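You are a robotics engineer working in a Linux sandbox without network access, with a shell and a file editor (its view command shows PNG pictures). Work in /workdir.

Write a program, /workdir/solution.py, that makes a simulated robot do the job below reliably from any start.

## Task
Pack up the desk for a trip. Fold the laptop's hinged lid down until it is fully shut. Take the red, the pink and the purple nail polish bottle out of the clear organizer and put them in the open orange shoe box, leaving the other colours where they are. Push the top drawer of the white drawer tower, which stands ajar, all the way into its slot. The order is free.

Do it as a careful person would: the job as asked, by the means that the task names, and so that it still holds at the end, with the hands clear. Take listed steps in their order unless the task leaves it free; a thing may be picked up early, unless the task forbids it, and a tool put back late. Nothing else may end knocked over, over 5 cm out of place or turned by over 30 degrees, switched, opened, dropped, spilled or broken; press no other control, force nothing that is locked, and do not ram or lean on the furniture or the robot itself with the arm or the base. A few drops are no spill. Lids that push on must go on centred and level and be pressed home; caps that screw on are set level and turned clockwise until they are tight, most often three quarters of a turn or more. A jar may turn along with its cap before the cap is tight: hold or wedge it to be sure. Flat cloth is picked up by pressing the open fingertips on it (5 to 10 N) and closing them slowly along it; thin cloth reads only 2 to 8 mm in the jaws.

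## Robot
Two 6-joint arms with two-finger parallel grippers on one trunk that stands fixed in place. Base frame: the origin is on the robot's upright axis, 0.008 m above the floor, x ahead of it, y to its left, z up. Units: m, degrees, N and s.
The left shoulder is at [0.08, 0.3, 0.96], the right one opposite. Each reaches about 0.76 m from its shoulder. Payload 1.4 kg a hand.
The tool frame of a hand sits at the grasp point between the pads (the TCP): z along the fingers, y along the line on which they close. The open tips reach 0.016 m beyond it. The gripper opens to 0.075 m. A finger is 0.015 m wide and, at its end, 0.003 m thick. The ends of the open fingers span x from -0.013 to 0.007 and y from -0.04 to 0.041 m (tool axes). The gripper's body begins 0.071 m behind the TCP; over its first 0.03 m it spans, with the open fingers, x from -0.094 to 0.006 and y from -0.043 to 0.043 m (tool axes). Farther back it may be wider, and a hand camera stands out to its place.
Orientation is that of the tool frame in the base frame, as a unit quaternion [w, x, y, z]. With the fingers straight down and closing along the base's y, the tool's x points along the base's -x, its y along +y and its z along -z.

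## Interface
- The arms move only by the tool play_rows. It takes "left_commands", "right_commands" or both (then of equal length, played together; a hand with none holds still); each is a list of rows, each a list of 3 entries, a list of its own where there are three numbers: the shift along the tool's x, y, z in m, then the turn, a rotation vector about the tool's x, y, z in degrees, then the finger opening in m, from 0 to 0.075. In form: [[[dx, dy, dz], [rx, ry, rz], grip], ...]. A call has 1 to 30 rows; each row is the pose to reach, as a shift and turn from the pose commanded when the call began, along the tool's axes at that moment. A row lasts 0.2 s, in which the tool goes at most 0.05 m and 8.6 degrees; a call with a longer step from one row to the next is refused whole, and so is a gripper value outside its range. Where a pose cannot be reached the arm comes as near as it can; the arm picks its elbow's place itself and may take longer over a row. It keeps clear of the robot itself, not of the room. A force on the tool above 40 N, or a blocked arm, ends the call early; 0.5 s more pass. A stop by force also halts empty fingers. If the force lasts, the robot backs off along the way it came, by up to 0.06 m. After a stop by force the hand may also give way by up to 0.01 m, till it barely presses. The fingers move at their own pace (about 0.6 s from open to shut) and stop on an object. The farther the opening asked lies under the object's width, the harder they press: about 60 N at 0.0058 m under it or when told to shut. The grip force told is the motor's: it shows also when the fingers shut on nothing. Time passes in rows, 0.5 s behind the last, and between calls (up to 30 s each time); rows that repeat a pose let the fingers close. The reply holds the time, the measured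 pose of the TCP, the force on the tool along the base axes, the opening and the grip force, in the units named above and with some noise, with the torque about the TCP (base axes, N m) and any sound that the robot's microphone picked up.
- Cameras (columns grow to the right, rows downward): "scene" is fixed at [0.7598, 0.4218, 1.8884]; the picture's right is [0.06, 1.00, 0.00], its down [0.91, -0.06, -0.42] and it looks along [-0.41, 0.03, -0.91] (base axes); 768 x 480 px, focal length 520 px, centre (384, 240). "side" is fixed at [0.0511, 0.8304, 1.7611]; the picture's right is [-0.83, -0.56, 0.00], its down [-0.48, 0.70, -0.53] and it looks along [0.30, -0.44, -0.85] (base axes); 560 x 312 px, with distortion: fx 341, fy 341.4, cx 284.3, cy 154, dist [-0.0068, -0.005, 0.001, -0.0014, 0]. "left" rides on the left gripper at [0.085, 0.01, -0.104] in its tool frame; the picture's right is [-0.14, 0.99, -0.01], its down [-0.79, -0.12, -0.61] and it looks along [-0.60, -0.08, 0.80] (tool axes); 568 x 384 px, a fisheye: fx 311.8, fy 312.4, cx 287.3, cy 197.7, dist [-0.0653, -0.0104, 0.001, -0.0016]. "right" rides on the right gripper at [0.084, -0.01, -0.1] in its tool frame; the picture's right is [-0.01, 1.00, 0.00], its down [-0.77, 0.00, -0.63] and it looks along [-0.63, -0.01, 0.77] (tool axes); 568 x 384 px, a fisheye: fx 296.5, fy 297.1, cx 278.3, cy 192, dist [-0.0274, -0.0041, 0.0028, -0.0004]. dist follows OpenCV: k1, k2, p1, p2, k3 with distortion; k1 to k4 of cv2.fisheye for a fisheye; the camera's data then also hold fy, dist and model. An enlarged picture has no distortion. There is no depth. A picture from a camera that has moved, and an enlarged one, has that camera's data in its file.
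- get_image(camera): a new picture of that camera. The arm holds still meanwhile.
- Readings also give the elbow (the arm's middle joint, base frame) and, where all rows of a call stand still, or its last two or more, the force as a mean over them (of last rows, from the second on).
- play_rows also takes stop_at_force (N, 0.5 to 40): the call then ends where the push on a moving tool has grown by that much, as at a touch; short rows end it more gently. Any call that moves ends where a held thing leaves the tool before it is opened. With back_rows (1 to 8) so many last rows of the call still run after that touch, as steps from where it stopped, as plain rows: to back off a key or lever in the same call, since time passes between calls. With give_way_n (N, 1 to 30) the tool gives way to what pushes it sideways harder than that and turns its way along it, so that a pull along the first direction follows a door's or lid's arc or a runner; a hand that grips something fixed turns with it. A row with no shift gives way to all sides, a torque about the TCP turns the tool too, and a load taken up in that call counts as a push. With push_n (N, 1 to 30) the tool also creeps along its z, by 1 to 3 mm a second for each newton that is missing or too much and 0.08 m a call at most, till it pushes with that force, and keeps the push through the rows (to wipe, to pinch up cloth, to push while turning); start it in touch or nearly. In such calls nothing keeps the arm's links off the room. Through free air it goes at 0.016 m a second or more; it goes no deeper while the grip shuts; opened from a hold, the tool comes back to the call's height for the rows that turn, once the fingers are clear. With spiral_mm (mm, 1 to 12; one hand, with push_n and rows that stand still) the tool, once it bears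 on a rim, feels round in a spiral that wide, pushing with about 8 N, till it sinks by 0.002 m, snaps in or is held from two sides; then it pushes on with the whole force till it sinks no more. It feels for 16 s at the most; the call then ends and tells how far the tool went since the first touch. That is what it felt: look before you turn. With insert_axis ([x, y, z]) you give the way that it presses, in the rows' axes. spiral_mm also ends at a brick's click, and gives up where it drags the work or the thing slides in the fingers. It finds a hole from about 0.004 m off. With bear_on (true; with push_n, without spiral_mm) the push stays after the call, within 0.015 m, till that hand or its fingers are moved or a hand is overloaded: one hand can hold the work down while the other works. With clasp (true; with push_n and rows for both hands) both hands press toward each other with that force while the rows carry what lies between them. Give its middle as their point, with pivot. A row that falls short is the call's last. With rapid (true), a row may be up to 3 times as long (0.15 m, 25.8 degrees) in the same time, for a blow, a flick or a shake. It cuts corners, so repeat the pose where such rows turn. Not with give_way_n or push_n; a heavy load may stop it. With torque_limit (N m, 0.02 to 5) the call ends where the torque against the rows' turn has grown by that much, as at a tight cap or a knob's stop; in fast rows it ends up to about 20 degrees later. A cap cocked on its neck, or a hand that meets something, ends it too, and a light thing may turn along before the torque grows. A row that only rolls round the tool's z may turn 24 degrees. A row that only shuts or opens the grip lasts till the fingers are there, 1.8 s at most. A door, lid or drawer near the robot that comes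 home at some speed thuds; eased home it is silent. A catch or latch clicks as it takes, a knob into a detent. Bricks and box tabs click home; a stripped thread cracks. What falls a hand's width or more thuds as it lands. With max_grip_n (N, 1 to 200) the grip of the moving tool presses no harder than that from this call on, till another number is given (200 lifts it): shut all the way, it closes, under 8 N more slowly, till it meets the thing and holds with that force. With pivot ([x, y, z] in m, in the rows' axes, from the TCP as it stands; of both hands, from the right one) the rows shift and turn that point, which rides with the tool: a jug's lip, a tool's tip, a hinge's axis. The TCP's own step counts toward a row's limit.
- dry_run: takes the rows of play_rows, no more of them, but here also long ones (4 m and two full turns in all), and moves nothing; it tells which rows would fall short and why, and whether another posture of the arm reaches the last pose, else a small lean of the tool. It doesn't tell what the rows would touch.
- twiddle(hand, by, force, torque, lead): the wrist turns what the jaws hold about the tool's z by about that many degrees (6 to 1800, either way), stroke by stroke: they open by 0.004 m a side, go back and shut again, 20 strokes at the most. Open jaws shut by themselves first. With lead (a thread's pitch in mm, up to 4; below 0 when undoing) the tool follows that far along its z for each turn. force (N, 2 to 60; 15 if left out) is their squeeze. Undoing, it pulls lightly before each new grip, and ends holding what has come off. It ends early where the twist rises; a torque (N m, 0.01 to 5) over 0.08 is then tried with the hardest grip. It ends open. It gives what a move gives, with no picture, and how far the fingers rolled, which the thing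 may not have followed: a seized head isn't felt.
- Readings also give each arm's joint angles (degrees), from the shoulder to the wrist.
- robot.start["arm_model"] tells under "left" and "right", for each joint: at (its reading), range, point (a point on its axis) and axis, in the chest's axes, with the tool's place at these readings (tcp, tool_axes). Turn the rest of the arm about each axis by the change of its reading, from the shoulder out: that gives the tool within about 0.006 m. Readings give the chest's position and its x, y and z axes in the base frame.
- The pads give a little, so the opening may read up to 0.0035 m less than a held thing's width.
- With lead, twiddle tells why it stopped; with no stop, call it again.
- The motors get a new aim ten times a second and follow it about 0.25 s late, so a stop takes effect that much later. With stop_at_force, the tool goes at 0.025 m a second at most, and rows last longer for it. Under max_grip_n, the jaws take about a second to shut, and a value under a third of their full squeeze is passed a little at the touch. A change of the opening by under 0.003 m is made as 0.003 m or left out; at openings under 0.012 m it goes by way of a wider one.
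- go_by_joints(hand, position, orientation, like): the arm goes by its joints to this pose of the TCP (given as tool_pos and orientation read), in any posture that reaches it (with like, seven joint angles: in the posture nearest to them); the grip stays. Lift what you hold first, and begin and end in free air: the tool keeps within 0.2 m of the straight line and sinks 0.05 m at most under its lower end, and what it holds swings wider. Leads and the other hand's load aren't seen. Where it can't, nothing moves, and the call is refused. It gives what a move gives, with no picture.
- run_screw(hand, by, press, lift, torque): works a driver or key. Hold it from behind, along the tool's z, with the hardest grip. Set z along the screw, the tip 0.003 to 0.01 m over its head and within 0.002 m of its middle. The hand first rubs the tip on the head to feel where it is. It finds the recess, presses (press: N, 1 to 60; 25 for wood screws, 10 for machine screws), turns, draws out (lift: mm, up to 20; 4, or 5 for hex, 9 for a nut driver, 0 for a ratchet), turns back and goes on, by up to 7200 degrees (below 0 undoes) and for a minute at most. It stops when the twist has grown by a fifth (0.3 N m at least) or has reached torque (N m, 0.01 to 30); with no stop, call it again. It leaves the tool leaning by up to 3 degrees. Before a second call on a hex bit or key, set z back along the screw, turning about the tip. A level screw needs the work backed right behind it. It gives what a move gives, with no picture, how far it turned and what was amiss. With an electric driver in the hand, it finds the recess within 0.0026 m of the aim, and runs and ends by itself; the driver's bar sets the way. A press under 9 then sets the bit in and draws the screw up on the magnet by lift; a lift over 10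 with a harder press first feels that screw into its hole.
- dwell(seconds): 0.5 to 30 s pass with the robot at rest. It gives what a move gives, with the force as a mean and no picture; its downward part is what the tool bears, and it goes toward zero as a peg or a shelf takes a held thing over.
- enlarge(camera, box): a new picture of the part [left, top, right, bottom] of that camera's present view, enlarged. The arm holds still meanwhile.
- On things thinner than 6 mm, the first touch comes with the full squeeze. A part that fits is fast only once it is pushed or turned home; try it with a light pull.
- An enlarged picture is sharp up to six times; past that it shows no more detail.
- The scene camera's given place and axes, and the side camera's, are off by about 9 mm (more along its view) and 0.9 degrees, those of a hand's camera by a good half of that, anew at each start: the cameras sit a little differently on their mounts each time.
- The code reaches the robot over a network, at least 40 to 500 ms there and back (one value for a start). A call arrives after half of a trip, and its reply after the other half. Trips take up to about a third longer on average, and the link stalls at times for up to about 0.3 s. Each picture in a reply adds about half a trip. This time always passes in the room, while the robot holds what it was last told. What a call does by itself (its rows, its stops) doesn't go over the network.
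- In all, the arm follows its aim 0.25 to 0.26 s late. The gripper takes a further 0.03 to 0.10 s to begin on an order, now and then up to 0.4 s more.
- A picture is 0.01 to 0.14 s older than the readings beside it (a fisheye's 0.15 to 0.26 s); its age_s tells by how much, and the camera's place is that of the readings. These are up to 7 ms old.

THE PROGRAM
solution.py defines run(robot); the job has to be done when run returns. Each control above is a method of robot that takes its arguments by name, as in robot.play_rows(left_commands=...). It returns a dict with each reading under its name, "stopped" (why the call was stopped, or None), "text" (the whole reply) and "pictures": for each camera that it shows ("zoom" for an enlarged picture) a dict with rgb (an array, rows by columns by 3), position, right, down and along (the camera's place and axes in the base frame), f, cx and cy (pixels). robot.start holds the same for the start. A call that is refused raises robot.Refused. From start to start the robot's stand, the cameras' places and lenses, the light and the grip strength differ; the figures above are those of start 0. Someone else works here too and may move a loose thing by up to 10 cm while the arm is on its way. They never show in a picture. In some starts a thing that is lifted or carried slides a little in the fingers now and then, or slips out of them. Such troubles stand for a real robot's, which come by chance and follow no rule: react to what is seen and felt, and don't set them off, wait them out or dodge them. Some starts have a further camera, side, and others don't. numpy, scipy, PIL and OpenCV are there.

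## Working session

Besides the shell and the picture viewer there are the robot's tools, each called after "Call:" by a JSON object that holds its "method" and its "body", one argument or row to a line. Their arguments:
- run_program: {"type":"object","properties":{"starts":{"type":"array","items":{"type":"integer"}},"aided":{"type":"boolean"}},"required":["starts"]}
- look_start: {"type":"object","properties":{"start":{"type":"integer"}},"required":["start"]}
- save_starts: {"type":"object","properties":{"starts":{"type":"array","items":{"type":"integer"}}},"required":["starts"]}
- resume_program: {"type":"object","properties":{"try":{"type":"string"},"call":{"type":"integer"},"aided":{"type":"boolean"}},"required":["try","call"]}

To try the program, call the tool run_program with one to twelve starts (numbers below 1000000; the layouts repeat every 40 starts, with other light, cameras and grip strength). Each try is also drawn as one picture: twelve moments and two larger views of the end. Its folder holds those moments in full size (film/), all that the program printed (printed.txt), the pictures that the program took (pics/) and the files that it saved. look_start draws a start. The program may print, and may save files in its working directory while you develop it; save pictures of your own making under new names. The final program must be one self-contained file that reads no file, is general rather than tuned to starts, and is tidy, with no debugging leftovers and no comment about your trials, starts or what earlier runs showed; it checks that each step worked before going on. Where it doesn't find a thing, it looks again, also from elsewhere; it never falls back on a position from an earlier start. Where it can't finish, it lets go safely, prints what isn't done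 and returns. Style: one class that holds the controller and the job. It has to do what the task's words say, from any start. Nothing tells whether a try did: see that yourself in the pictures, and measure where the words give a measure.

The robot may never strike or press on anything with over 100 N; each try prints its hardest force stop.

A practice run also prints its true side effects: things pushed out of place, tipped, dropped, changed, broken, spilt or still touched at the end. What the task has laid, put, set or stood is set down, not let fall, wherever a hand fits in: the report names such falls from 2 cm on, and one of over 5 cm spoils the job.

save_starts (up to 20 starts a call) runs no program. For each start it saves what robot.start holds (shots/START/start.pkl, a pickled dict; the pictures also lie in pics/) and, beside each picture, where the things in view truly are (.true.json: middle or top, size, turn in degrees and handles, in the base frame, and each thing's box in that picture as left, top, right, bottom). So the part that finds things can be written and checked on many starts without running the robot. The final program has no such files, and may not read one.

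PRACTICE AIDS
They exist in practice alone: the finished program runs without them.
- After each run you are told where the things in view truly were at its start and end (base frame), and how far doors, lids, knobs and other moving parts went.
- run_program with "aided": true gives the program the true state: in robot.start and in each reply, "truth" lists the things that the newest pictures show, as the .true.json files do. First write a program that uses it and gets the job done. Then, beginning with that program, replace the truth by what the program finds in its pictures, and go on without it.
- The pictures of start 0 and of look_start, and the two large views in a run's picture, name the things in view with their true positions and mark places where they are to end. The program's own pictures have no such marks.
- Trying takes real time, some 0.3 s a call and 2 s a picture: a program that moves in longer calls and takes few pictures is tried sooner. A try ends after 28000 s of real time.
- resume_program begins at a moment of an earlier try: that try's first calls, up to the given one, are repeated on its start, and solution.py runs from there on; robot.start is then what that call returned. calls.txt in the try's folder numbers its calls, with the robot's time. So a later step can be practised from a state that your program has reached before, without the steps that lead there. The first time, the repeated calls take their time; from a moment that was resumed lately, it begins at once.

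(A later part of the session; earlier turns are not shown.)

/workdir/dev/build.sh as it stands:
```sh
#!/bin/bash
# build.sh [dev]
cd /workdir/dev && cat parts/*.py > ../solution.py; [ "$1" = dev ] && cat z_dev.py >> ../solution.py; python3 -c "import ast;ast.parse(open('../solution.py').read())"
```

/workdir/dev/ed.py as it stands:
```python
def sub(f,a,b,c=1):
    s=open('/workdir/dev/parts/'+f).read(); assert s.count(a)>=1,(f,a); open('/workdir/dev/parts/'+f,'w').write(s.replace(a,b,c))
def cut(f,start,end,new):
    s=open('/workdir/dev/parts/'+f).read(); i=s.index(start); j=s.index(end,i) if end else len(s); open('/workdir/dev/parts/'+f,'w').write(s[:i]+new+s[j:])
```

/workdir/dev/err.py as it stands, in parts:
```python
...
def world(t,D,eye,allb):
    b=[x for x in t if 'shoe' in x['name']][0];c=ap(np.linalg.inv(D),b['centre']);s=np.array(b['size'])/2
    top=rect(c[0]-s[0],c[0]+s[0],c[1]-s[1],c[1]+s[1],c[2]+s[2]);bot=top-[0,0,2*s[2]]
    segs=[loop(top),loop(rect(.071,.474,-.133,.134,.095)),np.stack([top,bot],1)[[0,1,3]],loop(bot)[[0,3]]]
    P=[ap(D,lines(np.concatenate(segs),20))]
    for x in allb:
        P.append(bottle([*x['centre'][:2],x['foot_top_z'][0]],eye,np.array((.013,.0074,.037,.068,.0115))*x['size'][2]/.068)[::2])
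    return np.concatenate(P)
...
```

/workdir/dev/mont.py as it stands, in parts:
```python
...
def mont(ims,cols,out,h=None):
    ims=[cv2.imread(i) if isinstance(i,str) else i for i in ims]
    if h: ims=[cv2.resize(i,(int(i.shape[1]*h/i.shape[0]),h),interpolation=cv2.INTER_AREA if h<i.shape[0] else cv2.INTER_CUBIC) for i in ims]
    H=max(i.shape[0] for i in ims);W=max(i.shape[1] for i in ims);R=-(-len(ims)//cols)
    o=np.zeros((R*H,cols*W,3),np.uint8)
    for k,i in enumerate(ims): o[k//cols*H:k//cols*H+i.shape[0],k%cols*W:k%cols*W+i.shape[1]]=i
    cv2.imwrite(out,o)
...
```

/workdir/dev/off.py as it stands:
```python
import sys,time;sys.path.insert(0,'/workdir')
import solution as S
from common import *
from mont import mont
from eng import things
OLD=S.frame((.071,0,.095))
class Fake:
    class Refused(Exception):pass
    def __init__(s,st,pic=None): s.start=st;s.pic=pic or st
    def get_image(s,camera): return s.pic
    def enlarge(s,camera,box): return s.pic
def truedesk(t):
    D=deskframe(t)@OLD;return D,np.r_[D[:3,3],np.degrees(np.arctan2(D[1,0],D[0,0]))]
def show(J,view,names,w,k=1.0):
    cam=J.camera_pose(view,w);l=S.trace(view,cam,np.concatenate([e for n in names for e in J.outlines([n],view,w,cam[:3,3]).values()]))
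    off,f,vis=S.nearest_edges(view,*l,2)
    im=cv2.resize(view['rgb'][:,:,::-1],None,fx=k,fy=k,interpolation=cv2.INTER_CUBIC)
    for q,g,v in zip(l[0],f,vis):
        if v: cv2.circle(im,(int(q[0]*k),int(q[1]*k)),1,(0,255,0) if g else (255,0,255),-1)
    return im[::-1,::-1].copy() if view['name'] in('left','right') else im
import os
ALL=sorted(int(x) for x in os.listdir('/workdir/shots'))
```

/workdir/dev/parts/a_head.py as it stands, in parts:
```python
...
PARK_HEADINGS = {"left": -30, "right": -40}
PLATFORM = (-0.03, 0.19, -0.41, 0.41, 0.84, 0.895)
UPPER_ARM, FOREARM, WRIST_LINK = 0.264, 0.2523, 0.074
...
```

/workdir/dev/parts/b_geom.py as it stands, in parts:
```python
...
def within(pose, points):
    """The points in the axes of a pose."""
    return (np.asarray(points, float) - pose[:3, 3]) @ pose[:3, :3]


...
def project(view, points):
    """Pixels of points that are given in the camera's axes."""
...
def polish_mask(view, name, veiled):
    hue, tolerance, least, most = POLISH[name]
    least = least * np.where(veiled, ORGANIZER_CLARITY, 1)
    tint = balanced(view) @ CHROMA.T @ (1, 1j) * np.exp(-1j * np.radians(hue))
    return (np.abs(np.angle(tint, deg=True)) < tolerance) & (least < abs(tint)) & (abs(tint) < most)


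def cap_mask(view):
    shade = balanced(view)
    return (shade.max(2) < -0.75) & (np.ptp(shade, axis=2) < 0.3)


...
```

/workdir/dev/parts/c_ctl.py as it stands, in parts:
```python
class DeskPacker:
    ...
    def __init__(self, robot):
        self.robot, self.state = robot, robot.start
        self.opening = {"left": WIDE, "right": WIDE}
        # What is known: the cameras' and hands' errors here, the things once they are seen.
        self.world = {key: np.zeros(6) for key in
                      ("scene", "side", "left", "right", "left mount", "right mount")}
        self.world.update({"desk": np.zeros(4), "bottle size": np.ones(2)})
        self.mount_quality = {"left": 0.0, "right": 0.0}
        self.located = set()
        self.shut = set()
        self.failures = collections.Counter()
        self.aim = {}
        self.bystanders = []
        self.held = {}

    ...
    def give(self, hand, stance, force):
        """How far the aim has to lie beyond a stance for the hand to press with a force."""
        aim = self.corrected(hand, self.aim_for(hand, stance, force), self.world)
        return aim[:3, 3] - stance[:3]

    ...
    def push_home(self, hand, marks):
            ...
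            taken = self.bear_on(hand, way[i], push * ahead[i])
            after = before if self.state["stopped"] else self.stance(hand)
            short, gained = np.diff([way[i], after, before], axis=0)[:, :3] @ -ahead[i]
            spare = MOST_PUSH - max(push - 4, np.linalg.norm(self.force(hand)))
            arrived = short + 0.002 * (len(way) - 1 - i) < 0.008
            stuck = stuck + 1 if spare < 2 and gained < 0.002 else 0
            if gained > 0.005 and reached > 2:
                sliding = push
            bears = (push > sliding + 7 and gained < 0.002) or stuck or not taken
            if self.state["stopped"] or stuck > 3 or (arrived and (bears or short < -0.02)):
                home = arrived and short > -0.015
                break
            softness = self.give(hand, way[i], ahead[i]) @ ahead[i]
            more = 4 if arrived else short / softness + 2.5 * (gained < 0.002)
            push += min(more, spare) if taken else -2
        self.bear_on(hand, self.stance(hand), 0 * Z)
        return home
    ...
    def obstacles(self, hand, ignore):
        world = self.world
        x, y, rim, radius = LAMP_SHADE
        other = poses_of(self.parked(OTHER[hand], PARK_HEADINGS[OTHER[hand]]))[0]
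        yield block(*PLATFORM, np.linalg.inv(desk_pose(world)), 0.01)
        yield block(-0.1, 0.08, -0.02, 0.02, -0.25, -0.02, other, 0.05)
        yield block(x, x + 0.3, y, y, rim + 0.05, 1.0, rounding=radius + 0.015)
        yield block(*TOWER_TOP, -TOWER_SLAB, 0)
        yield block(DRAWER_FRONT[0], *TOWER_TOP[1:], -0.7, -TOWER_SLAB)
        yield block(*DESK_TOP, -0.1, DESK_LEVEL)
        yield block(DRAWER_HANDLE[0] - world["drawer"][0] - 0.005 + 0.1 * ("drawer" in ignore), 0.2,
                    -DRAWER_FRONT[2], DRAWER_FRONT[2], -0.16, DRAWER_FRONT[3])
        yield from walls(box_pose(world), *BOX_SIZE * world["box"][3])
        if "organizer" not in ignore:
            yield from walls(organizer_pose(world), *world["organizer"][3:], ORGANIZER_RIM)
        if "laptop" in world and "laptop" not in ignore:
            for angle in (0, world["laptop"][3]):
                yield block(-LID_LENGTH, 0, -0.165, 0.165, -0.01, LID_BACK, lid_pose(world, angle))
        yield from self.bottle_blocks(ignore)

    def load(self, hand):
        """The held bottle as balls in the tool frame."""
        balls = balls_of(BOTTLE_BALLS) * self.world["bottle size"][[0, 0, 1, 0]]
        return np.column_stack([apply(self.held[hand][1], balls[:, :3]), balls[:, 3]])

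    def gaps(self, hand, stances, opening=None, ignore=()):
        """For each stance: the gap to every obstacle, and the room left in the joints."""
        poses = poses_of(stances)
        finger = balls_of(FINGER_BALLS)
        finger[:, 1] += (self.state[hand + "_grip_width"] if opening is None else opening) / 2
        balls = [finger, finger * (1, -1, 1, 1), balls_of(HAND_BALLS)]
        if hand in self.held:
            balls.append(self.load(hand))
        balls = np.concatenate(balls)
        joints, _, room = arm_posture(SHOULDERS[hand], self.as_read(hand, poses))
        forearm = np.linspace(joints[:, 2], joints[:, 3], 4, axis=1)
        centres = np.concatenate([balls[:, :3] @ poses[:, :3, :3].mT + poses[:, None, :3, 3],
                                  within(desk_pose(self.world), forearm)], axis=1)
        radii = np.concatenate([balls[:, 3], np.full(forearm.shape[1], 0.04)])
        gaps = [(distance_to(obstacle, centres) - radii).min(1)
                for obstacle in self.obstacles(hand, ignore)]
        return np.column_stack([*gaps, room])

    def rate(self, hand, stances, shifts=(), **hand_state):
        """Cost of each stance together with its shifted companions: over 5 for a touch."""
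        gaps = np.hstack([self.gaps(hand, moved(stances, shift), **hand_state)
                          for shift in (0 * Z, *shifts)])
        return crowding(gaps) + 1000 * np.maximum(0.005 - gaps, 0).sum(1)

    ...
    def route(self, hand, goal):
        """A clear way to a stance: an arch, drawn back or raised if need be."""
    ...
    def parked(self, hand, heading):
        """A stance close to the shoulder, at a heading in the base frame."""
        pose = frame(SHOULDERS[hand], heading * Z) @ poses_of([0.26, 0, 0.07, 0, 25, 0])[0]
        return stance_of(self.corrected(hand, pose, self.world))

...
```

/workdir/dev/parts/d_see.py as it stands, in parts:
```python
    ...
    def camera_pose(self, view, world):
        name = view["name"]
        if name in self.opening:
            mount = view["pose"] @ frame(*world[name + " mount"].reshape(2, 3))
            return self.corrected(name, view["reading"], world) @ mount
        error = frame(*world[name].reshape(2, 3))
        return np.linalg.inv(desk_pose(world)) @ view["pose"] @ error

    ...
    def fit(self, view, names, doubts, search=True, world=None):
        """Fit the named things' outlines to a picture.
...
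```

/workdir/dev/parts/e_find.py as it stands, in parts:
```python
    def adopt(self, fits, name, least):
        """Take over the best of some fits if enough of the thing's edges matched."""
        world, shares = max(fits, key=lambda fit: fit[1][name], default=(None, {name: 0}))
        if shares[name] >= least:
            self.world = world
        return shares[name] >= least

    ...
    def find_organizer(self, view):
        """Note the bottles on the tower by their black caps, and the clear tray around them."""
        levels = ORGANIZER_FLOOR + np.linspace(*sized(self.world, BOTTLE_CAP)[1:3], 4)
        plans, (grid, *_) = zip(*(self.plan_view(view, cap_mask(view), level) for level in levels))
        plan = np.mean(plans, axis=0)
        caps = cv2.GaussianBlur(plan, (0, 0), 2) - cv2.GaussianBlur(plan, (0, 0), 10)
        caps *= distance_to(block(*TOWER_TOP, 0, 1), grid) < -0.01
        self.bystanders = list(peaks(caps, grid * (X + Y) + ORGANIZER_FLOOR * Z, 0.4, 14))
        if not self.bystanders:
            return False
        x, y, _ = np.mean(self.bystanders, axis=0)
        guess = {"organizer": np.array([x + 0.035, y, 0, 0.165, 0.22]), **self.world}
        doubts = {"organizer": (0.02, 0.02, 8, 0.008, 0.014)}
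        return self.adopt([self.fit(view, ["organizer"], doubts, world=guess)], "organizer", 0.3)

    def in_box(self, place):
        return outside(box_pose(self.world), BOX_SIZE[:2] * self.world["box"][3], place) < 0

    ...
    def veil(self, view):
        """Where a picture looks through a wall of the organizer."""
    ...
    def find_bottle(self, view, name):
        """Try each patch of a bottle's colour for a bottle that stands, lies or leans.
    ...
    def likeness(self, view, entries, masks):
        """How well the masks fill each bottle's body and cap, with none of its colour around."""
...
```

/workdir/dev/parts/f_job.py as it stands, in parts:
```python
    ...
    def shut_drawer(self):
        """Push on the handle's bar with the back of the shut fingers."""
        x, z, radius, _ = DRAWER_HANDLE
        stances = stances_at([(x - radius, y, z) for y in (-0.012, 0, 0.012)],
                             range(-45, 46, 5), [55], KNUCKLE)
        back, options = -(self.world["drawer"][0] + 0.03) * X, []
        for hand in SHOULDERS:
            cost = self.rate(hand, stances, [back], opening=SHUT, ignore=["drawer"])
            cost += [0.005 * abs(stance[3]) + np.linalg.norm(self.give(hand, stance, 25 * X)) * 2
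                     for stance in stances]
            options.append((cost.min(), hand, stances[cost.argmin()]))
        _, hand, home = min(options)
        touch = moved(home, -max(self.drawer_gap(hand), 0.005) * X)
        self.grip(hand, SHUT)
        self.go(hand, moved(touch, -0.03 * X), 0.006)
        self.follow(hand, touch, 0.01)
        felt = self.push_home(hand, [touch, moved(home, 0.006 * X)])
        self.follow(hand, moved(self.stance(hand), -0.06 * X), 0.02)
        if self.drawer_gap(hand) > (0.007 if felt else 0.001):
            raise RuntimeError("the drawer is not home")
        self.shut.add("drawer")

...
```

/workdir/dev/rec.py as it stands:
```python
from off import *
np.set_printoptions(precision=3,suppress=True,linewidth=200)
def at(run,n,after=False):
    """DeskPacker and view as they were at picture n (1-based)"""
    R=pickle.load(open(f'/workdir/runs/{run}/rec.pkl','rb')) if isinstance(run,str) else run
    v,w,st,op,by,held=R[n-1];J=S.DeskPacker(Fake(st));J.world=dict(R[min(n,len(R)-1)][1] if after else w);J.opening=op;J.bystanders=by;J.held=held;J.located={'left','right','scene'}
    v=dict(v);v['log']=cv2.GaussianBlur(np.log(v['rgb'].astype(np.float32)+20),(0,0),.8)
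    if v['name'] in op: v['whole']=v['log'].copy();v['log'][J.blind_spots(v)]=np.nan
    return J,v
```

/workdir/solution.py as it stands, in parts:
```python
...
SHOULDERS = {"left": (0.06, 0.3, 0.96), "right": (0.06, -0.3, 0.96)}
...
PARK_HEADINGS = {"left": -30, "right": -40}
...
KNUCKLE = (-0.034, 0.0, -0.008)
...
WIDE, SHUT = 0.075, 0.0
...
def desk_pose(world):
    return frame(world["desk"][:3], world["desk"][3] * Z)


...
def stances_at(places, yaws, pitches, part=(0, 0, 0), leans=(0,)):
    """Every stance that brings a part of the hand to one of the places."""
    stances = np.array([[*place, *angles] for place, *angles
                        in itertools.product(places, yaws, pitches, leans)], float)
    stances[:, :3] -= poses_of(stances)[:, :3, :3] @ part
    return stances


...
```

```bash
cd /workdir/dev && python3 - <<'E'
from ed import *
sub('c_ctl.py','np.linalg.inv(desk_pose(world)), 0.01)','np.linalg.inv(desk_pose(world)))')
cut('f_job.py','        stances = stances_at([(x - radius','            options.append','''        stances = stances_at([(x - radius, y, z) for y in (-0.012, 0, 0.012)],
                             range(-45, 46, 5), (55, 50, 45, 40), KNUCKLE)
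        awkward = np.abs(stances[:, 3:5] - (0, 55)) @ (0.005, 0.5)
        back, options = -(self.world["drawer"][0] + 0.03) * X, []
        for hand in SHOULDERS:
            cost = self.rate(hand, stances, [back], opening=SHUT, ignore=["drawer"]) + awkward
            cost += [2 * np.linalg.norm(self.give(hand, stance, 25 * X)) for stance in stances]
''')
E
./build.sh; cat > t16.py <<'E'
from rec import *
from solution import *
import glob
seen=set()
class Stop(Exception): pass
for f in sorted(glob.glob('/workdir/runs/01[1-9]_*/rec.pkl'))[::-1]:
    n=int(f.split('start')[1].split('/')[0])
    if n%40 in seen or n%40 not in (20,12,13,6,24,18,25,3,34,8,27,28,19,1): continue
    seen.add(n%40);R=pickle.load(open(f,'rb'))
    for r in R:
        if len(r[1]['bottle size'])==1: r[1]['bottle size']=r[1]['bottle size'].repeat(2)
    J,v=at(R,len(R));J.world['drawer']=np.array([.05])
    for k in range(2 if n%40==20 else 1):
        if k: J.world['left']=J.world['right']=np.zeros(6)
        cur={h:J.parked(h,PARK_HEADINGS[h]) for h in SHOULDERS};out=[]
        J.stance=lambda h:cur[h]
        def go(h,g,t=0):
            try: G=J.gaps(h,J.route(h,g));out.append(f'{h} {g[3:5]} gap {G[:,0].min():.3f} {G[:,1:].min():.3f}')
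            except RuntimeError: out.append(f'{h} {g[3:5]} NO WAY')
            cur[h]=g
            if t: raise Stop
        J.go=go;J.grip=lambda h,o:J.state.__setitem__(h+'_grip_width',o);J.look=lambda h:None;J.find_drawer=lambda v:True
        try: J.shut_drawer()
        except Stop: print(n,out[-1])
E
python3 t16.py
```

```text
60 right [-35.  45.] gap 0.003 0.002
60 right [-30.  40.] gap -0.007 0.001
28 left [-15.  55.] gap 0.056 0.020
144 right [-20.  40.] gap 0.005 0.011
105 left [-40.  55.] gap 0.016 0.020
34 left [-10.  55.] gap 0.056 0.024
27 left [-10.  55.] gap 0.064 0.021
19 right [-35.  55.] gap 0.016 0.020
18 right [45. 55.] gap 0.016 0.011
6 right [-40.  55.] gap 0.020 0.020
3 left [-15.  55.] gap 0.042 0.021
1 left [-5. 55.] gap 0.088 0.022
48 left [-15.  55.] gap 0.063 0.020
13 right [-40.  55.] gap 0.011 0.013
12 right [-35.  55.] gap 0.007 0.006
```

```bash
cd /workdir/dev && sed -i 's/^PLATFORM = (-0.03, 0.19,/PLATFORM = (-0.03, 0.18,/' parts/a_head.py && ./build.sh && python3 t16.py | tr '\n' ';' && ./build.sh dev
```

```text
60 right [-30.  45.] gap 0.007 0.007;60 right [-30.  40.] gap 0.003 0.001;28 left [-15.  55.] gap 0.066 0.020;144 left [20. 45.] gap 0.004 0.008;105 right [-15.  55.] gap 0.013 0.020;34 left [-10.  55.] gap 0.066 0.024;27 left [-10.  55.] gap 0.074 0.021;19 right [-30.  55.] gap 0.019 0.021;18 right [45. 55.] gap 0.020 0.011;6 right [-35.  55.] gap 0.020 0.023;3 left [-15.  55.] gap 0.052 0.021;1 left [-5. 55.] gap 0.096 0.022;48 left [-15.  55.] gap 0.073 0.020;13 right [-35.  55.] gap 0.014 0.015;12 right [-35.  55.] gap 0.014 0.009;
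```

Call:
{"method": "run_program", "body": {
  "starts": [100,140,184,172,173,161,162,163]
}}

```text
start 100: the program ran to its end; ended at 376 s after 217 calls; force stops 0; side effects: none; picture: runs/020_start100/film.png
truly, at the start (base frame, m): laptop lid middle [0.719, 0.371, 0.88], turned to 83.1 degrees (shut 0.0, open 125.0); nail polish bottle middle [0.608, -0.074, 0.782], turned -22.0 degrees; shoe box middle [0.652, 0.086, 0.811], turned -5.0 degrees; nail polish bottle middle [0.604, -0.117, 0.782], turned -157.0 degrees; nail polish bottle middle [0.603, -0.158, 0.782], turned 158.0 degrees; top drawer tower drawer middle [0.519, -0.168, 0.632], slid to 0.05 (shut 0.0, open 0.274); nail polish bottle middle [0.593, -0.237, 0.782], turned -97.0 degrees; nail polish bottle middle [0.598, -0.199, 0.782], turned -97.0 degrees; nail polish bottle middle [0.637, -0.244, 0.782], turned -97.0 degrees; laptop middle [0.621, 0.38, 0.761], turned -95.0 degrees; thread spool middle [0.43, -0.226, 0.617], turned -88.0 degrees; nail polish bottle middle [0.642, -0.205, 0.782], turned -97.0 degrees; thread spool middle [0.475, -0.23, 0.617], turned -103.0 degrees; thread spool middle [0.434, -0.182, 0.617], turned -108.0 degrees; thread spool middle [0.48, -0.184, 0.617], turned -86.0 degrees; nail polish bottle middle [0.647, -0.167, 0.782], turned -97.0 degrees
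truly, at the end (base frame, m): laptop lid middle [0.621, 0.38, 0.773], turned to -0.0 degrees (shut 0.0, open 125.0); nail polish bottle middle [0.597, 0.054, 0.792], turned -23.0 degrees; shoe box middle [0.652, 0.086, 0.811], turned -5.0 degrees; nail polish bottle middle [0.599, 0.132, 0.792], turned -146.0 degrees; nail polish bottle middle [0.56, 0.055, 0.792], turned 160.0 degrees; top drawer tower drawer middle [0.569, -0.172, 0.632], slid to -0.0 (shut 0.0, open 0.274)
truly, parts that move: laptop lid turns from 0 (shut) to 125 (open) degrees: 83.1 at the start, -0 to 83.1 on the way, -0 at the end; top drawer tower drawer slides from 0 (shut) to 274 (open) mm: 50 at the start, -0 to 50 on the way, -0 at the end; desk lamp switch slides from 0 (shut) to 2 (open) mm: -0 at the start, -0 to -0 on the way, -0 at the end; second drawer tower drawer slides from 0 (shut) to 274 (open) mm: 0 at the start, 0 to 0 on the way, 0 at the end
t 374.9 483 pics 37

start 140: the program ran to its end; ended at 362 s after 200 calls; force stops 0; side effects: none; picture: runs/020_start140/film.png
truly, at the start (base frame, m): laptop lid middle [0.719, 0.371, 0.88], turned to 83.1 degrees (shut 0.0, open 125.0); nail polish bottle middle [0.608, -0.074, 0.782], turned -22.0 degrees; shoe box middle [0.652, 0.086, 0.811], turned -5.0 degrees; nail polish bottle middle [0.604, -0.117, 0.782], turned -157.0 degrees; nail polish bottle middle [0.603, -0.158, 0.782], turned 158.0 degrees; top drawer tower drawer middle [0.519, -0.168, 0.632], slid to 0.05 (shut 0.0, open 0.274); nail polish bottle middle [0.593, -0.237, 0.782], turned -97.0 degrees; nail polish bottle middle [0.598, -0.199, 0.782], turned -97.0 degrees; nail polish bottle middle [0.637, -0.244, 0.782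], turned -97.0 degrees; laptop middle [0.621, 0.38, 0.761], turned -95.0 degrees; thread spool middle [0.43, -0.226, 0.617], turned -88.0 degrees; nail polish bottle middle [0.642, -0.205, 0.782], turned -97.0 degrees; thread spool middle [0.475, -0.23, 0.617], turned -103.0 degrees; thread spool middle [0.434, -0.182, 0.617], turned -108.0 degrees; thread spool middle [0.48, -0.184, 0.617], turned -86.0 degrees; nail polish bottle middle [0.647, -0.167, 0.782], turned -97.0 degrees
truly, at the end (base frame, m): laptop lid middle [0.621, 0.38, 0.773], turned to -0.0 degrees (shut 0.0, open 125.0); nail polish bottle middle [0.602, 0.054, 0.792], turned -22.0 degrees; shoe box middle [0.652, 0.086, 0.811], turned -5.0 degrees; nail polish bottle middle [0.596, 0.134, 0.792], turned -158.0 degrees; nail polish bottle middle [0.557, 0.051, 0.792], turned 167.0 degrees; top drawer tower drawer middle [0.569, -0.172, 0.632], slid to -0.0 (shut 0.0, open 0.274)
truly, parts that move: laptop lid turns from 0 (shut) to 125 (open) degrees: 83.1 at the start, -0 to 83.1 on the way, -0 at the end; top drawer tower drawer slides from 0 (shut) to 274 (open) mm: 50 at the start, -0 to 50 on the way, -0 at the end; desk lamp switch slides from 0 (shut) to 2 (open) mm: -0 at the start, -0 to -0 on the way, -0 at the end; second drawer tower drawer slides from 0 (shut) to 274 (open) mm: 0 at the start, 0 to 0 on the way, 0 at the end
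t 361.6 463 pics 37

start 184: the program ran to its end; ended at 263 s after 150 calls; force stops 0; side effects: none; picture: runs/020_start184/film.png
truly, at the start (base frame, m): laptop lid middle [0.631, 0.605, 0.878], turned to 65.7 degrees (shut 0.0, open 125.0); nail polish bottle middle [0.596, 0.137, 0.787], turned 90.0 degrees; shoe box middle [0.635, 0.314, 0.821], turned 2.0 degrees; nail polish bottle middle [0.6, 0.093, 0.787], turned -8.0 degrees; nail polish bottle middle [0.611, 0.05, 0.787], turned 69.0 degrees; top drawer tower drawer middle [0.538, 0.045, 0.639], slid to 0.05 (shut 0.0, open 0.274); nail polish bottle middle [0.619, -0.031, 0.787], turned -84.0 degrees; laptop middle [0.565, 0.602, 0.768], turned -88.0 degrees; nail polish bottle middle [0.615, 0.008, 0.787], turned -84.0 degrees; thread spool middle [0.504, -0.023, 0.623], turned -95.0 degrees; nail polish bottle middle [0.666, -0.028, 0.787], turned -84.0 degrees; thread spool middle [0.456, 0.02, 0.623], turned -100.0 degrees; nail polish bottle middle [0.662, 0.013, 0.787], turned -84.0 degrees; thread spool middle [0.502, 0.024, 0.623], turned -79.0 degrees
truly, at the end (base frame, m): laptop lid middle [0.565, 0.602, 0.78], turned to -0.0 degrees (shut 0.0, open 125.0); nail polish bottle middle [0.568, 0.27, 0.798], turned 90.0 degrees; shoe box middle [0.635, 0.314, 0.821], turned 2.0 degrees; nail polish bottle middle [0.568, 0.355, 0.798], turned -6.0 degrees; nail polish bottle middle [0.551, 0.312, 0.798], turned 69.0 degrees; top drawer tower drawer middle [0.588, 0.047, 0.639], slid to -0.0 (shut 0.0, open 0.274); nail polish bottle middle [0.649, 0.139, 0.787], turned -84.0 degrees; nail polish bottle middle [0.615, 0.008, 0.787], turned -84.0 degrees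; nail polish bottle middle [0.654, 0.095, 0.787], turned -84.0 degrees
truly, parts that move: laptop lid turns from 0 (shut) to 125 (open) degrees: 65.7 at the start, -0 to 65.7 on the way, -0 at the end; top drawer tower drawer slides from 0 (shut) to 274 (open) mm: 50 at the start, -0 to 50 on the way, -0 at the end; desk lamp switch slides from 0 (shut) to 2 (open) mm: -0 at the start, -0 to -0 on the way, -0 at the end; second drawer tower drawer slides from 0 (shut) to 274 (open) mm: 0 at the start, 0 to 0 on the way, 0 at the end
t 262.4 355 pics 27

start 172: the program ran to its end; ended at 402 s after 252 calls; force stops 0; side effects: none; picture: runs/020_start172/film.png
truly, at the start (base frame, m): laptop lid middle [0.727, 0.348, 0.881], turned to 74.8 degrees (shut 0.0, open 125.0); nail polish bottle middle [0.606, -0.109, 0.788], turned 13.0 degrees; shoe box middle [0.679, 0.061, 0.811], turned -4.0 degrees; nail polish bottle middle [0.604, -0.147, 0.788], turned -116.0 degrees; nail polish bottle middle [0.607, -0.2, 0.788], turned -18.0 degrees; top drawer tower drawer middle [0.551, -0.195, 0.636], slid to 0.05 (shut 0.0, open 0.274); nail polish bottle middle [0.612, -0.278, 0.788], turned -89.0 degrees; nail polish bottle middle [0.611, -0.239, 0.788], turned -89.0 degrees; thread spool middle [0.463, -0.255, 0.62], turned -87.0 degrees; laptop middle [0.644, 0.354, 0.765], turned -94.0 degrees; nail polish bottle middle [0.659, -0.278, 0.788], turned -89.0 degrees; thread spool middle [0.454, -0.211, 0.62], turned -98.0 degrees; nail polish bottle middle [0.659, -0.238, 0.788], turned -89.0 degrees; thread spool middle [0.508, -0.258, 0.62], turned -102.0 degrees; nail polish bottle middle [0.658, -0.199, 0.788], turned -89.0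 degrees; thread spool middle [0.512, -0.212, 0.62], turned -85.0 degrees
truly, at the end (base frame, m): laptop lid middle [0.644, 0.354, 0.777], turned to -0.0 degrees (shut 0.0, open 125.0); nail polish bottle middle [0.644, 0.104, 0.798], turned 43.0 degrees; shoe box middle [0.679, 0.061, 0.811], turned -4.0 degrees; nail polish bottle middle [0.624, 0.024, 0.798], turned -124.0 degrees; nail polish bottle middle [0.599, 0.066, 0.798], turned -10.0 degrees; top drawer tower drawer middle [0.601, -0.199, 0.636], slid to -0.0 (shut 0.0, open 0.274)
truly, parts that move: laptop lid turns from 0 (shut) to 125 (open) degrees: 74.8 at the start, -0 to 74.8 on the way, -0 at the end; top drawer tower drawer slides from 0 (shut) to 274 (open) mm: 50 at the start, -0 to 50 on the way, -0 at the end; desk lamp switch slides from 0 (shut) to 2 (open) mm: -0 at the start, -0 to -0 on the way, -0 at the end; laptop power button slides from 0 (shut) to 2 (open) mm: -0 at the start, -0 to -0 on the way, -0 at the end; second drawer tower drawer slides from 0 (shut) to 274 (open) mm: 0 at the start, 0 to 0 on the way, 0 at the end
Could not shut the laptop this time: the laptop's lid is not shut
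t 401.9 517 pics 46

start 173: the program ran to its end; ended at 388 s after 202 calls; force stops 0; side effects: none; picture: runs/020_start173/film.png
truly, at the start (base frame, m): laptop lid middle [0.706, 0.338, 0.893], turned to 77.8 degrees (shut 0.0, open 125.0); nail polish bottle middle [0.642, -0.124, 0.795], turned -29.0 degrees; shoe box middle [0.663, 0.049, 0.825], turned -2.0 degrees; nail polish bottle middle [0.633, -0.163, 0.795], turned 152.0 degrees; nail polish bottle middle [0.637, -0.204, 0.795], turned -26.0 degrees; top drawer tower drawer middle [0.544, -0.211, 0.646], slid to 0.05 (shut 0.0, open 0.274); nail polish bottle middle [0.62, -0.274, 0.795], turned -99.0 degrees; laptop middle [0.618, 0.341, 0.775], turned -92.0 degrees; nail polish bottle middle [0.626, -0.239, 0.795], turned -99.0 degrees; thread spool middle [0.458, -0.274, 0.63], turned -85.0 degrees; thread spool middle [0.46, -0.229, 0.63], turned -105.0 degrees; thread spool middle [0.504, -0.276, 0.63], turned -100.0 degrees; nail polish bottle middle [0.664, -0.282, 0.795], turned -99.0 degrees; thread spool middle [0.506, -0.229, 0.63], turned -83.0 degrees; thread spool middle [0.457, -0.183, 0.63], turned -106.0 degrees; nail polish bottle middle [0.67, -0.247, 0.795], turned -99.0 degrees
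truly, at the end (base frame, m): laptop lid middle [0.618, 0.341, 0.787], turned to -0.0 degrees (shut 0.0, open 125.0); nail polish bottle middle [0.599, 0.015, 0.805], turned -22.0 degrees; shoe box middle [0.663, 0.049, 0.825], turned -2.0 degrees; nail polish bottle middle [0.606, 0.096, 0.805], turned 168.0 degrees; nail polish bottle middle [0.605, 0.055, 0.805], turned -9.0 degrees; top drawer tower drawer middle [0.594, -0.213, 0.646], slid to -0.0 (shut 0.0, open 0.274)
truly, parts that move: laptop lid turns from 0 (shut) to 125 (open) degrees: 77.8 at the start, -0 to 77.8 on the way, -0 at the end; top drawer tower drawer slides from 0 (shut) to 274 (open) mm: 50 at the start, -0 to 50 on the way, -0 at the end; desk lamp switch slides from 0 (shut) to 2 (open) mm: -0 at the start, -0 to -0 on the way, -0 at the end; laptop power button slides from 0 (shut) to 2 (open) mm: -0 at the start, -0 to -0 on the way, -0 at the end; second drawer tower drawer slides from 0 (shut) to 274 (open) mm: 0 at the start, 0 to 0 on the way, 0 at the end
Could not put the purple bottle in the box this time: stopped in row 9 (right hand): the held thing left the tool; the commanded pose is now the measured one
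t 387.2 481 pics 40

start 161: the program ran to its end; ended at 251 s after 143 calls; force stops 0; side effects: none; picture: runs/020_start161/film.png
truly, at the start (base frame, m): laptop lid middle [0.358, 0.726, 0.881], turned to 67.5 degrees (shut 0.0, open 125.0); nail polish bottle middle [0.611, 0.303, 0.788], turned 173.0 degrees; shoe box middle [0.537, 0.497, 0.82], turned 40.0 degrees; nail polish bottle middle [0.647, 0.286, 0.788], turned -164.0 degrees; nail polish bottle middle [0.679, 0.259, 0.788], turned -73.0 degrees; top drawer tower drawer middle [0.625, 0.225, 0.64], slid to 0.05 (shut 0.0, open 0.274); laptop middle [0.305, 0.681, 0.769], turned -50.0 degrees; rent card middle [0.037, 1.011, 0.762], turned 38.0 degrees
truly, at the end (base frame, m): laptop lid middle [0.305, 0.681, 0.781], turned to -0.0 degrees (shut 0.0, open 125.0); nail polish bottle middle [0.509, 0.42, 0.798], turned -165.0 degrees; shoe box middle [0.537, 0.497, 0.82], turned 40.0 degrees; nail polish bottle middle [0.461, 0.486, 0.798], turned -157.0 degrees; nail polish bottle middle [0.475, 0.444, 0.798], turned -28.0 degrees; top drawer tower drawer middle [0.664, 0.257, 0.64], slid to -0.0 (shut 0.0, open 0.274)
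truly, parts that move: laptop lid turns from 0 (shut) to 125 (open) degrees: 67.5 at the start, -0 to 67.5 on the way, -0 at the end; top drawer tower drawer slides from 0 (shut) to 274 (open) mm: 50 at the start, -0 to 50 on the way, -0 at the end
t 250.0 345 pics 29

start 162: the program ran to its end; ended at 260 s after 146 calls; force stops 0; side effects: none; picture: runs/020_start162/film.png
truly, at the start (base frame, m): laptop lid middle [0.344, 0.776, 0.889], turned to 77.5 degrees (shut 0.0, open 125.0); nail polish bottle middle [0.578, 0.346, 0.794], turned 164.0 degrees; shoe box middle [0.507, 0.534, 0.821], turned 40.0 degrees; nail polish bottle middle [0.612, 0.323, 0.794], turned 100.0 degrees; nail polish bottle middle [0.64, 0.295, 0.794], turned -92.0 degrees; top drawer tower drawer middle [0.593, 0.261, 0.643], slid to 0.05 (shut 0.0, open 0.274); nail polish bottle middle [0.611, 0.379, 0.794], turned -39.0 degrees; nail polish bottle middle [0.641, 0.354, 0.794], turned -39.0 degrees; thread spool middle [0.484, 0.262, 0.626], turned -43.0 degrees; nail polish bottle middle [0.67, 0.271, 0.794], turned -39.0 degrees; thread spool middle [0.51, 0.224, 0.626], turned -64.0 degrees; nail polish bottle middle [0.671, 0.329, 0.794], turned -39.0 degrees; make-up organizer middle [0.682, 0.336, 0.778], turned -39.0 degrees; thread spool middle [0.571, 0.337, 0.626], turned -47.0 degrees; thread spool middle [0.543, 0.191, 0.626], turned -63.0 degrees; nail polish bottle middle [0.699, 0.307, 0.794], turned -39.0 degrees
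truly, at the end (base frame, m): laptop lid middle [0.277, 0.72, 0.784], turned to -0.0 degrees (shut 0.0, open 125.0); nail polish bottle middle [0.497, 0.471, 0.804], turned 149.0 degrees; shoe box middle [0.507, 0.534, 0.821], turned 40.0 degrees; nail polish bottle middle [0.434, 0.527, 0.804], turned 108.0 degrees; nail polish bottle middle [0.44, 0.477, 0.804], turned -40.0 degrees; top drawer tower drawer middle [0.632, 0.293, 0.643], slid to -0.0 (shut 0.0, open 0.274)
truly, parts that move: laptop lid turns from 0 (shut) to 125 (open) degrees: 77.5 at the start, -0 to 77.5 on the way, -0 at the end; top drawer tower drawer slides from 0 (shut) to 274 (open) mm: 50 at the start, -0 to 50 on the way, -0 at the end; laptop power button slides from 0 (shut) to 2 (open) mm: -0 at the start, -0 to -0 on the way, -0 at the end; desk lamp switch slides from 0 (shut) to 2 (open) mm: -0 at the start, -0 to -0 on the way, -0 at the end; second drawer tower drawer slides from 0 (shut) to 274 (open) mm: 0 at the start, 0 to 0 on the way, 0 at the end
t 258.9 366 pics 30

start 163: the program ran to its end; ended at 235 s after 140 calls; force stops 0; side effects: none; picture: runs/020_start163/film.png
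truly, at the start (base frame, m): laptop lid middle [0.228, 0.715, 0.871], turned to 65.3 degrees (shut 0.0, open 125.0); nail polish bottle middle [0.554, 0.393, 0.783], turned 137.0 degrees; shoe box middle [0.438, 0.515, 0.81], turned 48.0 degrees; nail polish bottle middle [0.573, 0.358, 0.783], turned 31.0 degrees; nail polish bottle middle [0.601, 0.331, 0.783], turned -70.0 degrees; top drawer tower drawer middle [0.562, 0.257, 0.632], slid to 0.05 (shut 0.0, open 0.274); laptop middle [0.184, 0.666, 0.761], turned -42.0 degrees; rent card middle [-0.126, 0.957, 0.754], turned 46.0 degrees
truly, at the end (base frame, m): laptop lid middle [0.184, 0.666, 0.773], turned to -0.0 degrees (shut 0.0, open 125.0); nail polish bottle middle [0.439, 0.453, 0.793], turned 137.0 degrees; shoe box middle [0.438, 0.515, 0.81], turned 48.0 degrees; nail polish bottle middle [0.379, 0.505, 0.793], turned 46.0 degrees; nail polish bottle middle [0.39, 0.457, 0.793], turned -56.0 degrees; top drawer tower drawer middle [0.596, 0.294, 0.632], slid to -0.0 (shut 0.0, open 0.274); nail polish bottle middle [0.625, 0.3, 0.783], turned -52.0 degrees; nail polish bottle middle [0.648, 0.271, 0.783], turned -52.0 degrees
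truly, parts that move: laptop lid turns from 0 (shut) to 125 (open) degrees: 65.3 at the start, -0 to 65.3 on the way, -0 at the end; top drawer tower drawer slides from 0 (shut) to 274 (open) mm: 50 at the start, -0 to 50 on the way, -0 at the end; second drawer tower drawer slides from 0 (shut) to 274 (open) mm: 0 at the start, 0 to 0 on the way, 0 at the end; desk lamp switch slides from 0 (shut) to 2 (open) mm: -0 at the start, -0 to -0 on the way, -0 at the end
t 234.3 331 pics 29
```

```bash
cd /workdir; dev/lg runs/020_start172/log.txt | awk '/> shut_laptop/{c++} c==1' | awk '{print} /!!/{exit}' | grep -vE "fingers|pic" | sed -E 's/ g \.0//; s/ box:\[[^]]*\]//' | cut -c1-110 | sed -n '6,70p' | sed -E 's/^ [0-9.]+ l [0-9]+ //'; echo ....;  dev/lg runs/020_start172/log.txt | awk '/> shut_laptop/{c++} c==2' | awk '{print} /withdraw/{exit}' | grep -vE "fingers|pic|fit" | sed -E 's/ g \.0//; s/ box:\[[^]]*\]//; s/^ [0-9.]+ l [0-9]+ //' | cut -c1-100 | tail -16
```

```text
[-.062 .49 .3] [-3 17 1] F [2 -1 2] 
 17.8 route left [.198 .515 .285 .236 55 ] n 16 gap .022 at 15 obst 37 of 41 .2s
[.197 .517 .287] [ 55 ] F [-8 -1 -3] 
 21.0 fit {box: .57, furniture: .1, laptop: 1.0} left:[-.017 -.001 -.014 .273 3.257 1.804] S[1 1] laptop:[.262
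[.222 .515 .251] [ 55 -] F [7  2] 
[.222 .515 .251] [ 55 -] F [-4  -3] 
[.222 .515 .26] [ 55 -] F [5 1 1] 
[.224 .515 .243] [ 56 ] F [-2 1 -2] 
 26.3 > push_home left
[.223 .516 .244] [ 56 ] F [7 1 1] 
[.222 .515 .243] [ 56 ] F [- - -1] 
[.218 .516 .244] [ 55 ] F [9 1 4] 
[.217 .517 .243] [1 55 ] F [12 1 4] 
[.216 .518 .242] [ 55 1] F [13 2 6] 
[.205 .518 .237] [1 52 1] F [12 2 6] 
[.186 .518 .228] [1 48 1] F [9  6] 
[.158 .516 .21] [1 39 1] F [-4 -1 1] 
[.142 .517 .199] [1 36 1] F [10 - 7] 
[.138 .517 .195] [1 35 1] F [2 - 5] 
[.133 .516 .19] [1 33 1] F [7  8] 
[.121 .515 .176] [1 30 ] F [10 1 7] 
[.102 .513 .157] [ 29 ] F [11 1 8] 
[.093 .512 .139] [ 30 1] F [8 - 9] 
[.092 .513 .127] [ 31 1] F [6 -1 10] 
[.081 .514 .119] [ 28 ] F [ -2 11] 
[.069 .512 .097] [ 26 ] F [3 - 9] 
[.065 .511 .075] [ 25 ] F [-  12] 
[.063 .511 .062] [ 24 ] F [-2 -1 11] 
[.063 .511 .057] [ 24 ] F [2  11] 
[.06 .512 .043] [ 23 ] F [2 - 10] 
[.06 .512 .038] [ 23 ] F [4 - 16] 
[.057 .512 .035] [ 22 -] F [4 - 20] 
[.056 .512 .034] [ 22 ] F [4 1 22] 
[.063 .51 .043] [- 24 ] F [-3 - 2] 
 57.8 < push_home left False 49.0s
[.04 .509 .189] [ 22 -] F [ -1 -2] 
 60.0 fit {box: .99, furniture: .75} left:[-.021 -.001 -.006 .026 3.002 2.14] S[1 1]
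 60.0 adopt laptop False [.38 .376 .35 .299] [.262 .554 .255 5]
 60.0 !! shut_laptop RuntimeError("the laptops lid is not shut")
....
[.068 .514 .085] [ 25 -] F [1  2] 
[.07 .515 .066] [ 25 -] F [-1 -1 2] 
 382.4 > push_home left
[.07 .515 .062] [ 25 -] F [  2] 
[.07 .515 .055] [ 25 -] F [-1 - 2] 
[.068 .515 .051] [ 25 -] F [-2 -1 6] 
[.067 .515 .049] [ 25 -] F [-3 - 10] 
[.067 .515 .048] [ 25 -] F [2  15] 
[.065 .515 .046] [ 24 -] F [- -2 19] 
[.062 .515 .044] [ 24 -] F [2 - 22] 
[.062 .515 .043] [ 23 -] F [2  25] 
[.068 .515 .051] [- 25 -] F [-6 -2 3] 
 394.8 < push_home left True 14.0s
[.043 .515 .181] [- 21 -1] F [-1 - -3] 
 397.0 adopt laptop False [.374 .354 .354 .295] [.262 .554 .255 ]
 397.0 > withdraw
```

```bash
cd /workdir/dev && python3 - <<'E'
from ed import *
sub('c_ctl.py','(push > sliding + 7 and gained < 0.002) or stuck','push > sliding + 7 or stuck')
E
cd ..; for f in runs/0{18,19,20}_*/log.txt; do dev/lg $f | grep -m1 -B2 "< push_home" | head -1 | sed -E 's/^ [0-9.]+ l [0-9]+ \[[^ ]+ [^ ]+ ([^]]+)\] \[[^]]*\] F \[.* ([-0-9]+)\] g.*/\1\/\2/'; done | tr '\n' ' '; dev/lg runs/020_start173/log.txt | grep -B2 -A12 "left the tool" | grep -E "find_b|tool|r [0-9]" | cut -c1-110 | head
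```

```text
.045/16 .045/18 .05/16 .049/20 .045/16 .051/21 .05/19 .048/13 .044/17 .041/18 .042/14 .048/14 .036/24 .049/20 .042/23 .041/18 .042/30 .039/17 .052/22 .049/16 .052/18 .051/20 .047/18 .047/18 .043/19 .034/22 .053/16 .04/17  308.2 r 3 [.186 .011 .06] [-8 50 -] F [2 1 2] g .0231 
 309.8 r 2 [.187 .012 .06] [-7 50 -] F [-3 -1 2] g .0139 
 313.5 r 9 [.187 .012 .131] [-7 48 -1] F [  -] g .0 stopped in row 9 (right hand): the held thing left the too
 313.5 !! take_bottle RuntimeError(stopped in row 9 (right hand): the held thing left the tool; the commanded 
 319.1 r 22 [-.178 -.259 .273] [-40 25 1] F [ - -] g .0 
 319.1 < find_bottle purple ((.7868256608406765), ([.196, .008, .004,  ,  , ])) .2s
 326.1 r 17 [.055 .003 .168] [-1 11 -] F [-11 -3 -3] g .0 
```

View /workdir/runs/020_start173/film.png

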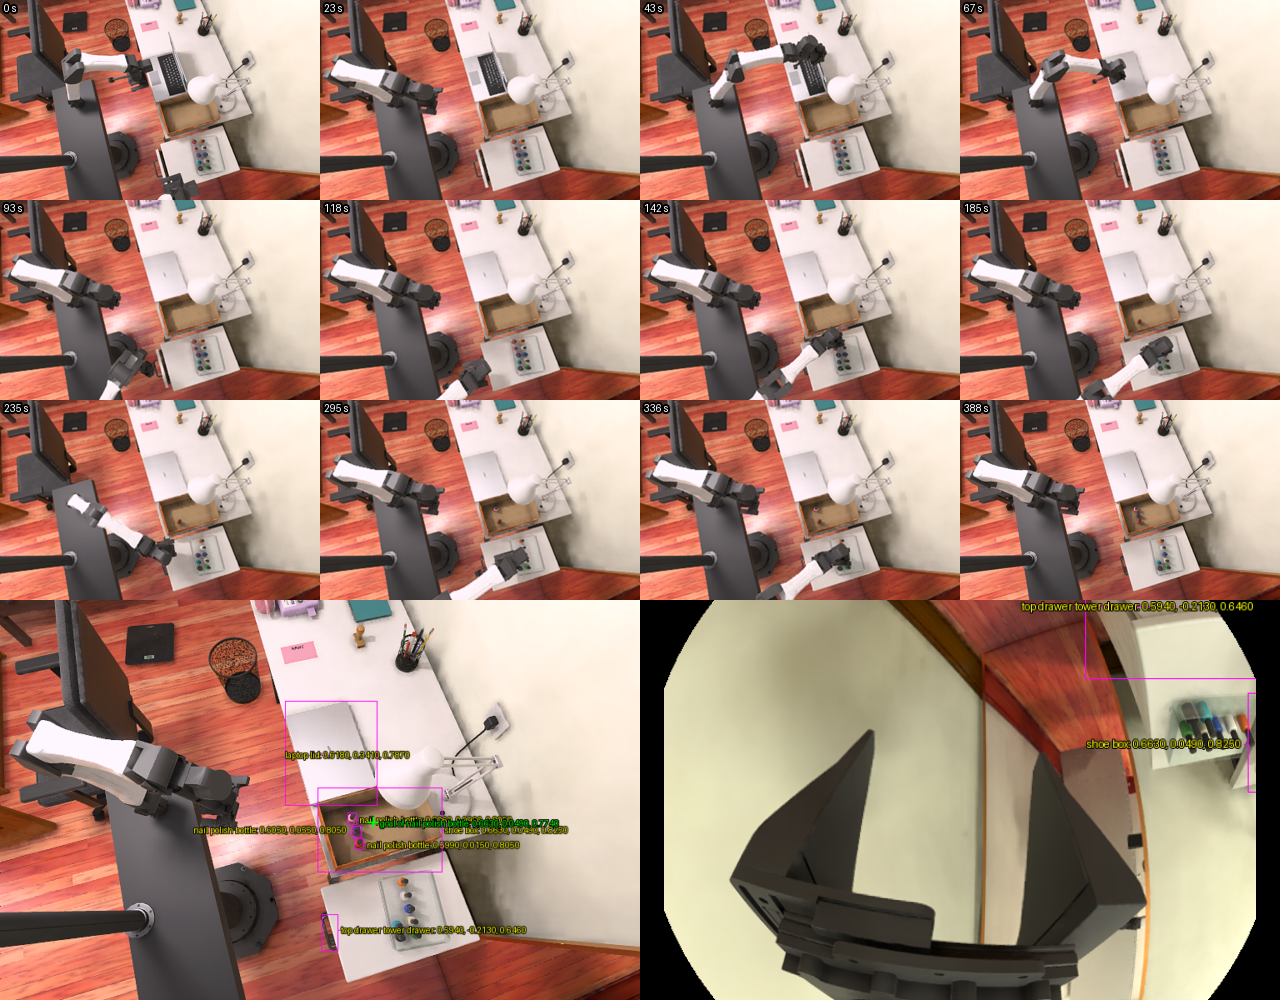

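```bash
cd /workdir/dev && python3 - <<'E'
from ed import *
cut('e_find.py','        guess = {"organizer"','    def in_box','''        guess = {"organizer": np.array([x + 0.035, y, 0, 0.165, 0.22])}
        doubts = {"organizer": (0.02, 0.02, 8, 0.008, 0.014)}
        fits = [self.fit(view, ["organizer"], doubts, world=world)
                for world in (guess | self.world, self.world | guess)]
        return self.adopt(fits, "organizer", 0.3)

''')
E
./build.sh; cat > t10.py <<'E'
from rec import *
ims=[]
for run in ('013_start12','017_start18','017_start25','018_start29','018_start32'):
    R=pickle.load(open(f'../runs/{run}/rec.pkl','rb'))
    for r in R:
        if len(r[1]['bottle size'])==1: r[1]['bottle size']=r[1]['bottle size'].repeat(2)
    J,v=at(R,2,True);c='red'
    for k in S.POLISH: J.world.pop(k,None)
    m,e=J.find_bottle(v,c);J.world[c]=e
    col,dark=S.polish_mask(v,c,J.veil(v)),S.cap_mask(v);masks=np.dstack([col+.5*(dark&~col),dark]).astype(np.float32)
    print(run,round(m,2),J.likeness(v,e[None],masks),J.fit(v,[c],{c:(.001,.001,0,0,0,0)},False)[1])
    px=S.project(v,S.within(J.camera_pose(v,J.world),e[:3]+.03*S.Z)).astype(int)
    sl=np.s_[max(px[1]-35,0):px[1]+35,max(px[0]-35,0):px[0]+55]
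    ims.append(np.vstack([v['rgb'][sl][...,::-1],np.dstack([dark,0*col,col]).astype(np.uint8)[sl]*255]))
mont(ims,5,'m.png',360)
E
python3 t10.py
```

```text
013_start12 0.47 [0.468] {'cap': np.float64(0.95), 'red': np.float64(1.0)}
017_start18 0.45 [0.448] {'cap': np.float64(0.95), 'red': np.float64(1.0)}
017_start25 0.52 [0.543] {'cap': np.float64(1.0), 'red': np.float64(0.9)}
018_start29 0.5 [0.544] {'cap': np.float64(1.0), 'red': np.float64(0.85)}
018_start32 0.63 [0.709] {'cap': np.float64(0.8611111111111112), 'red': np.float64(0.7777777777777778)}
```

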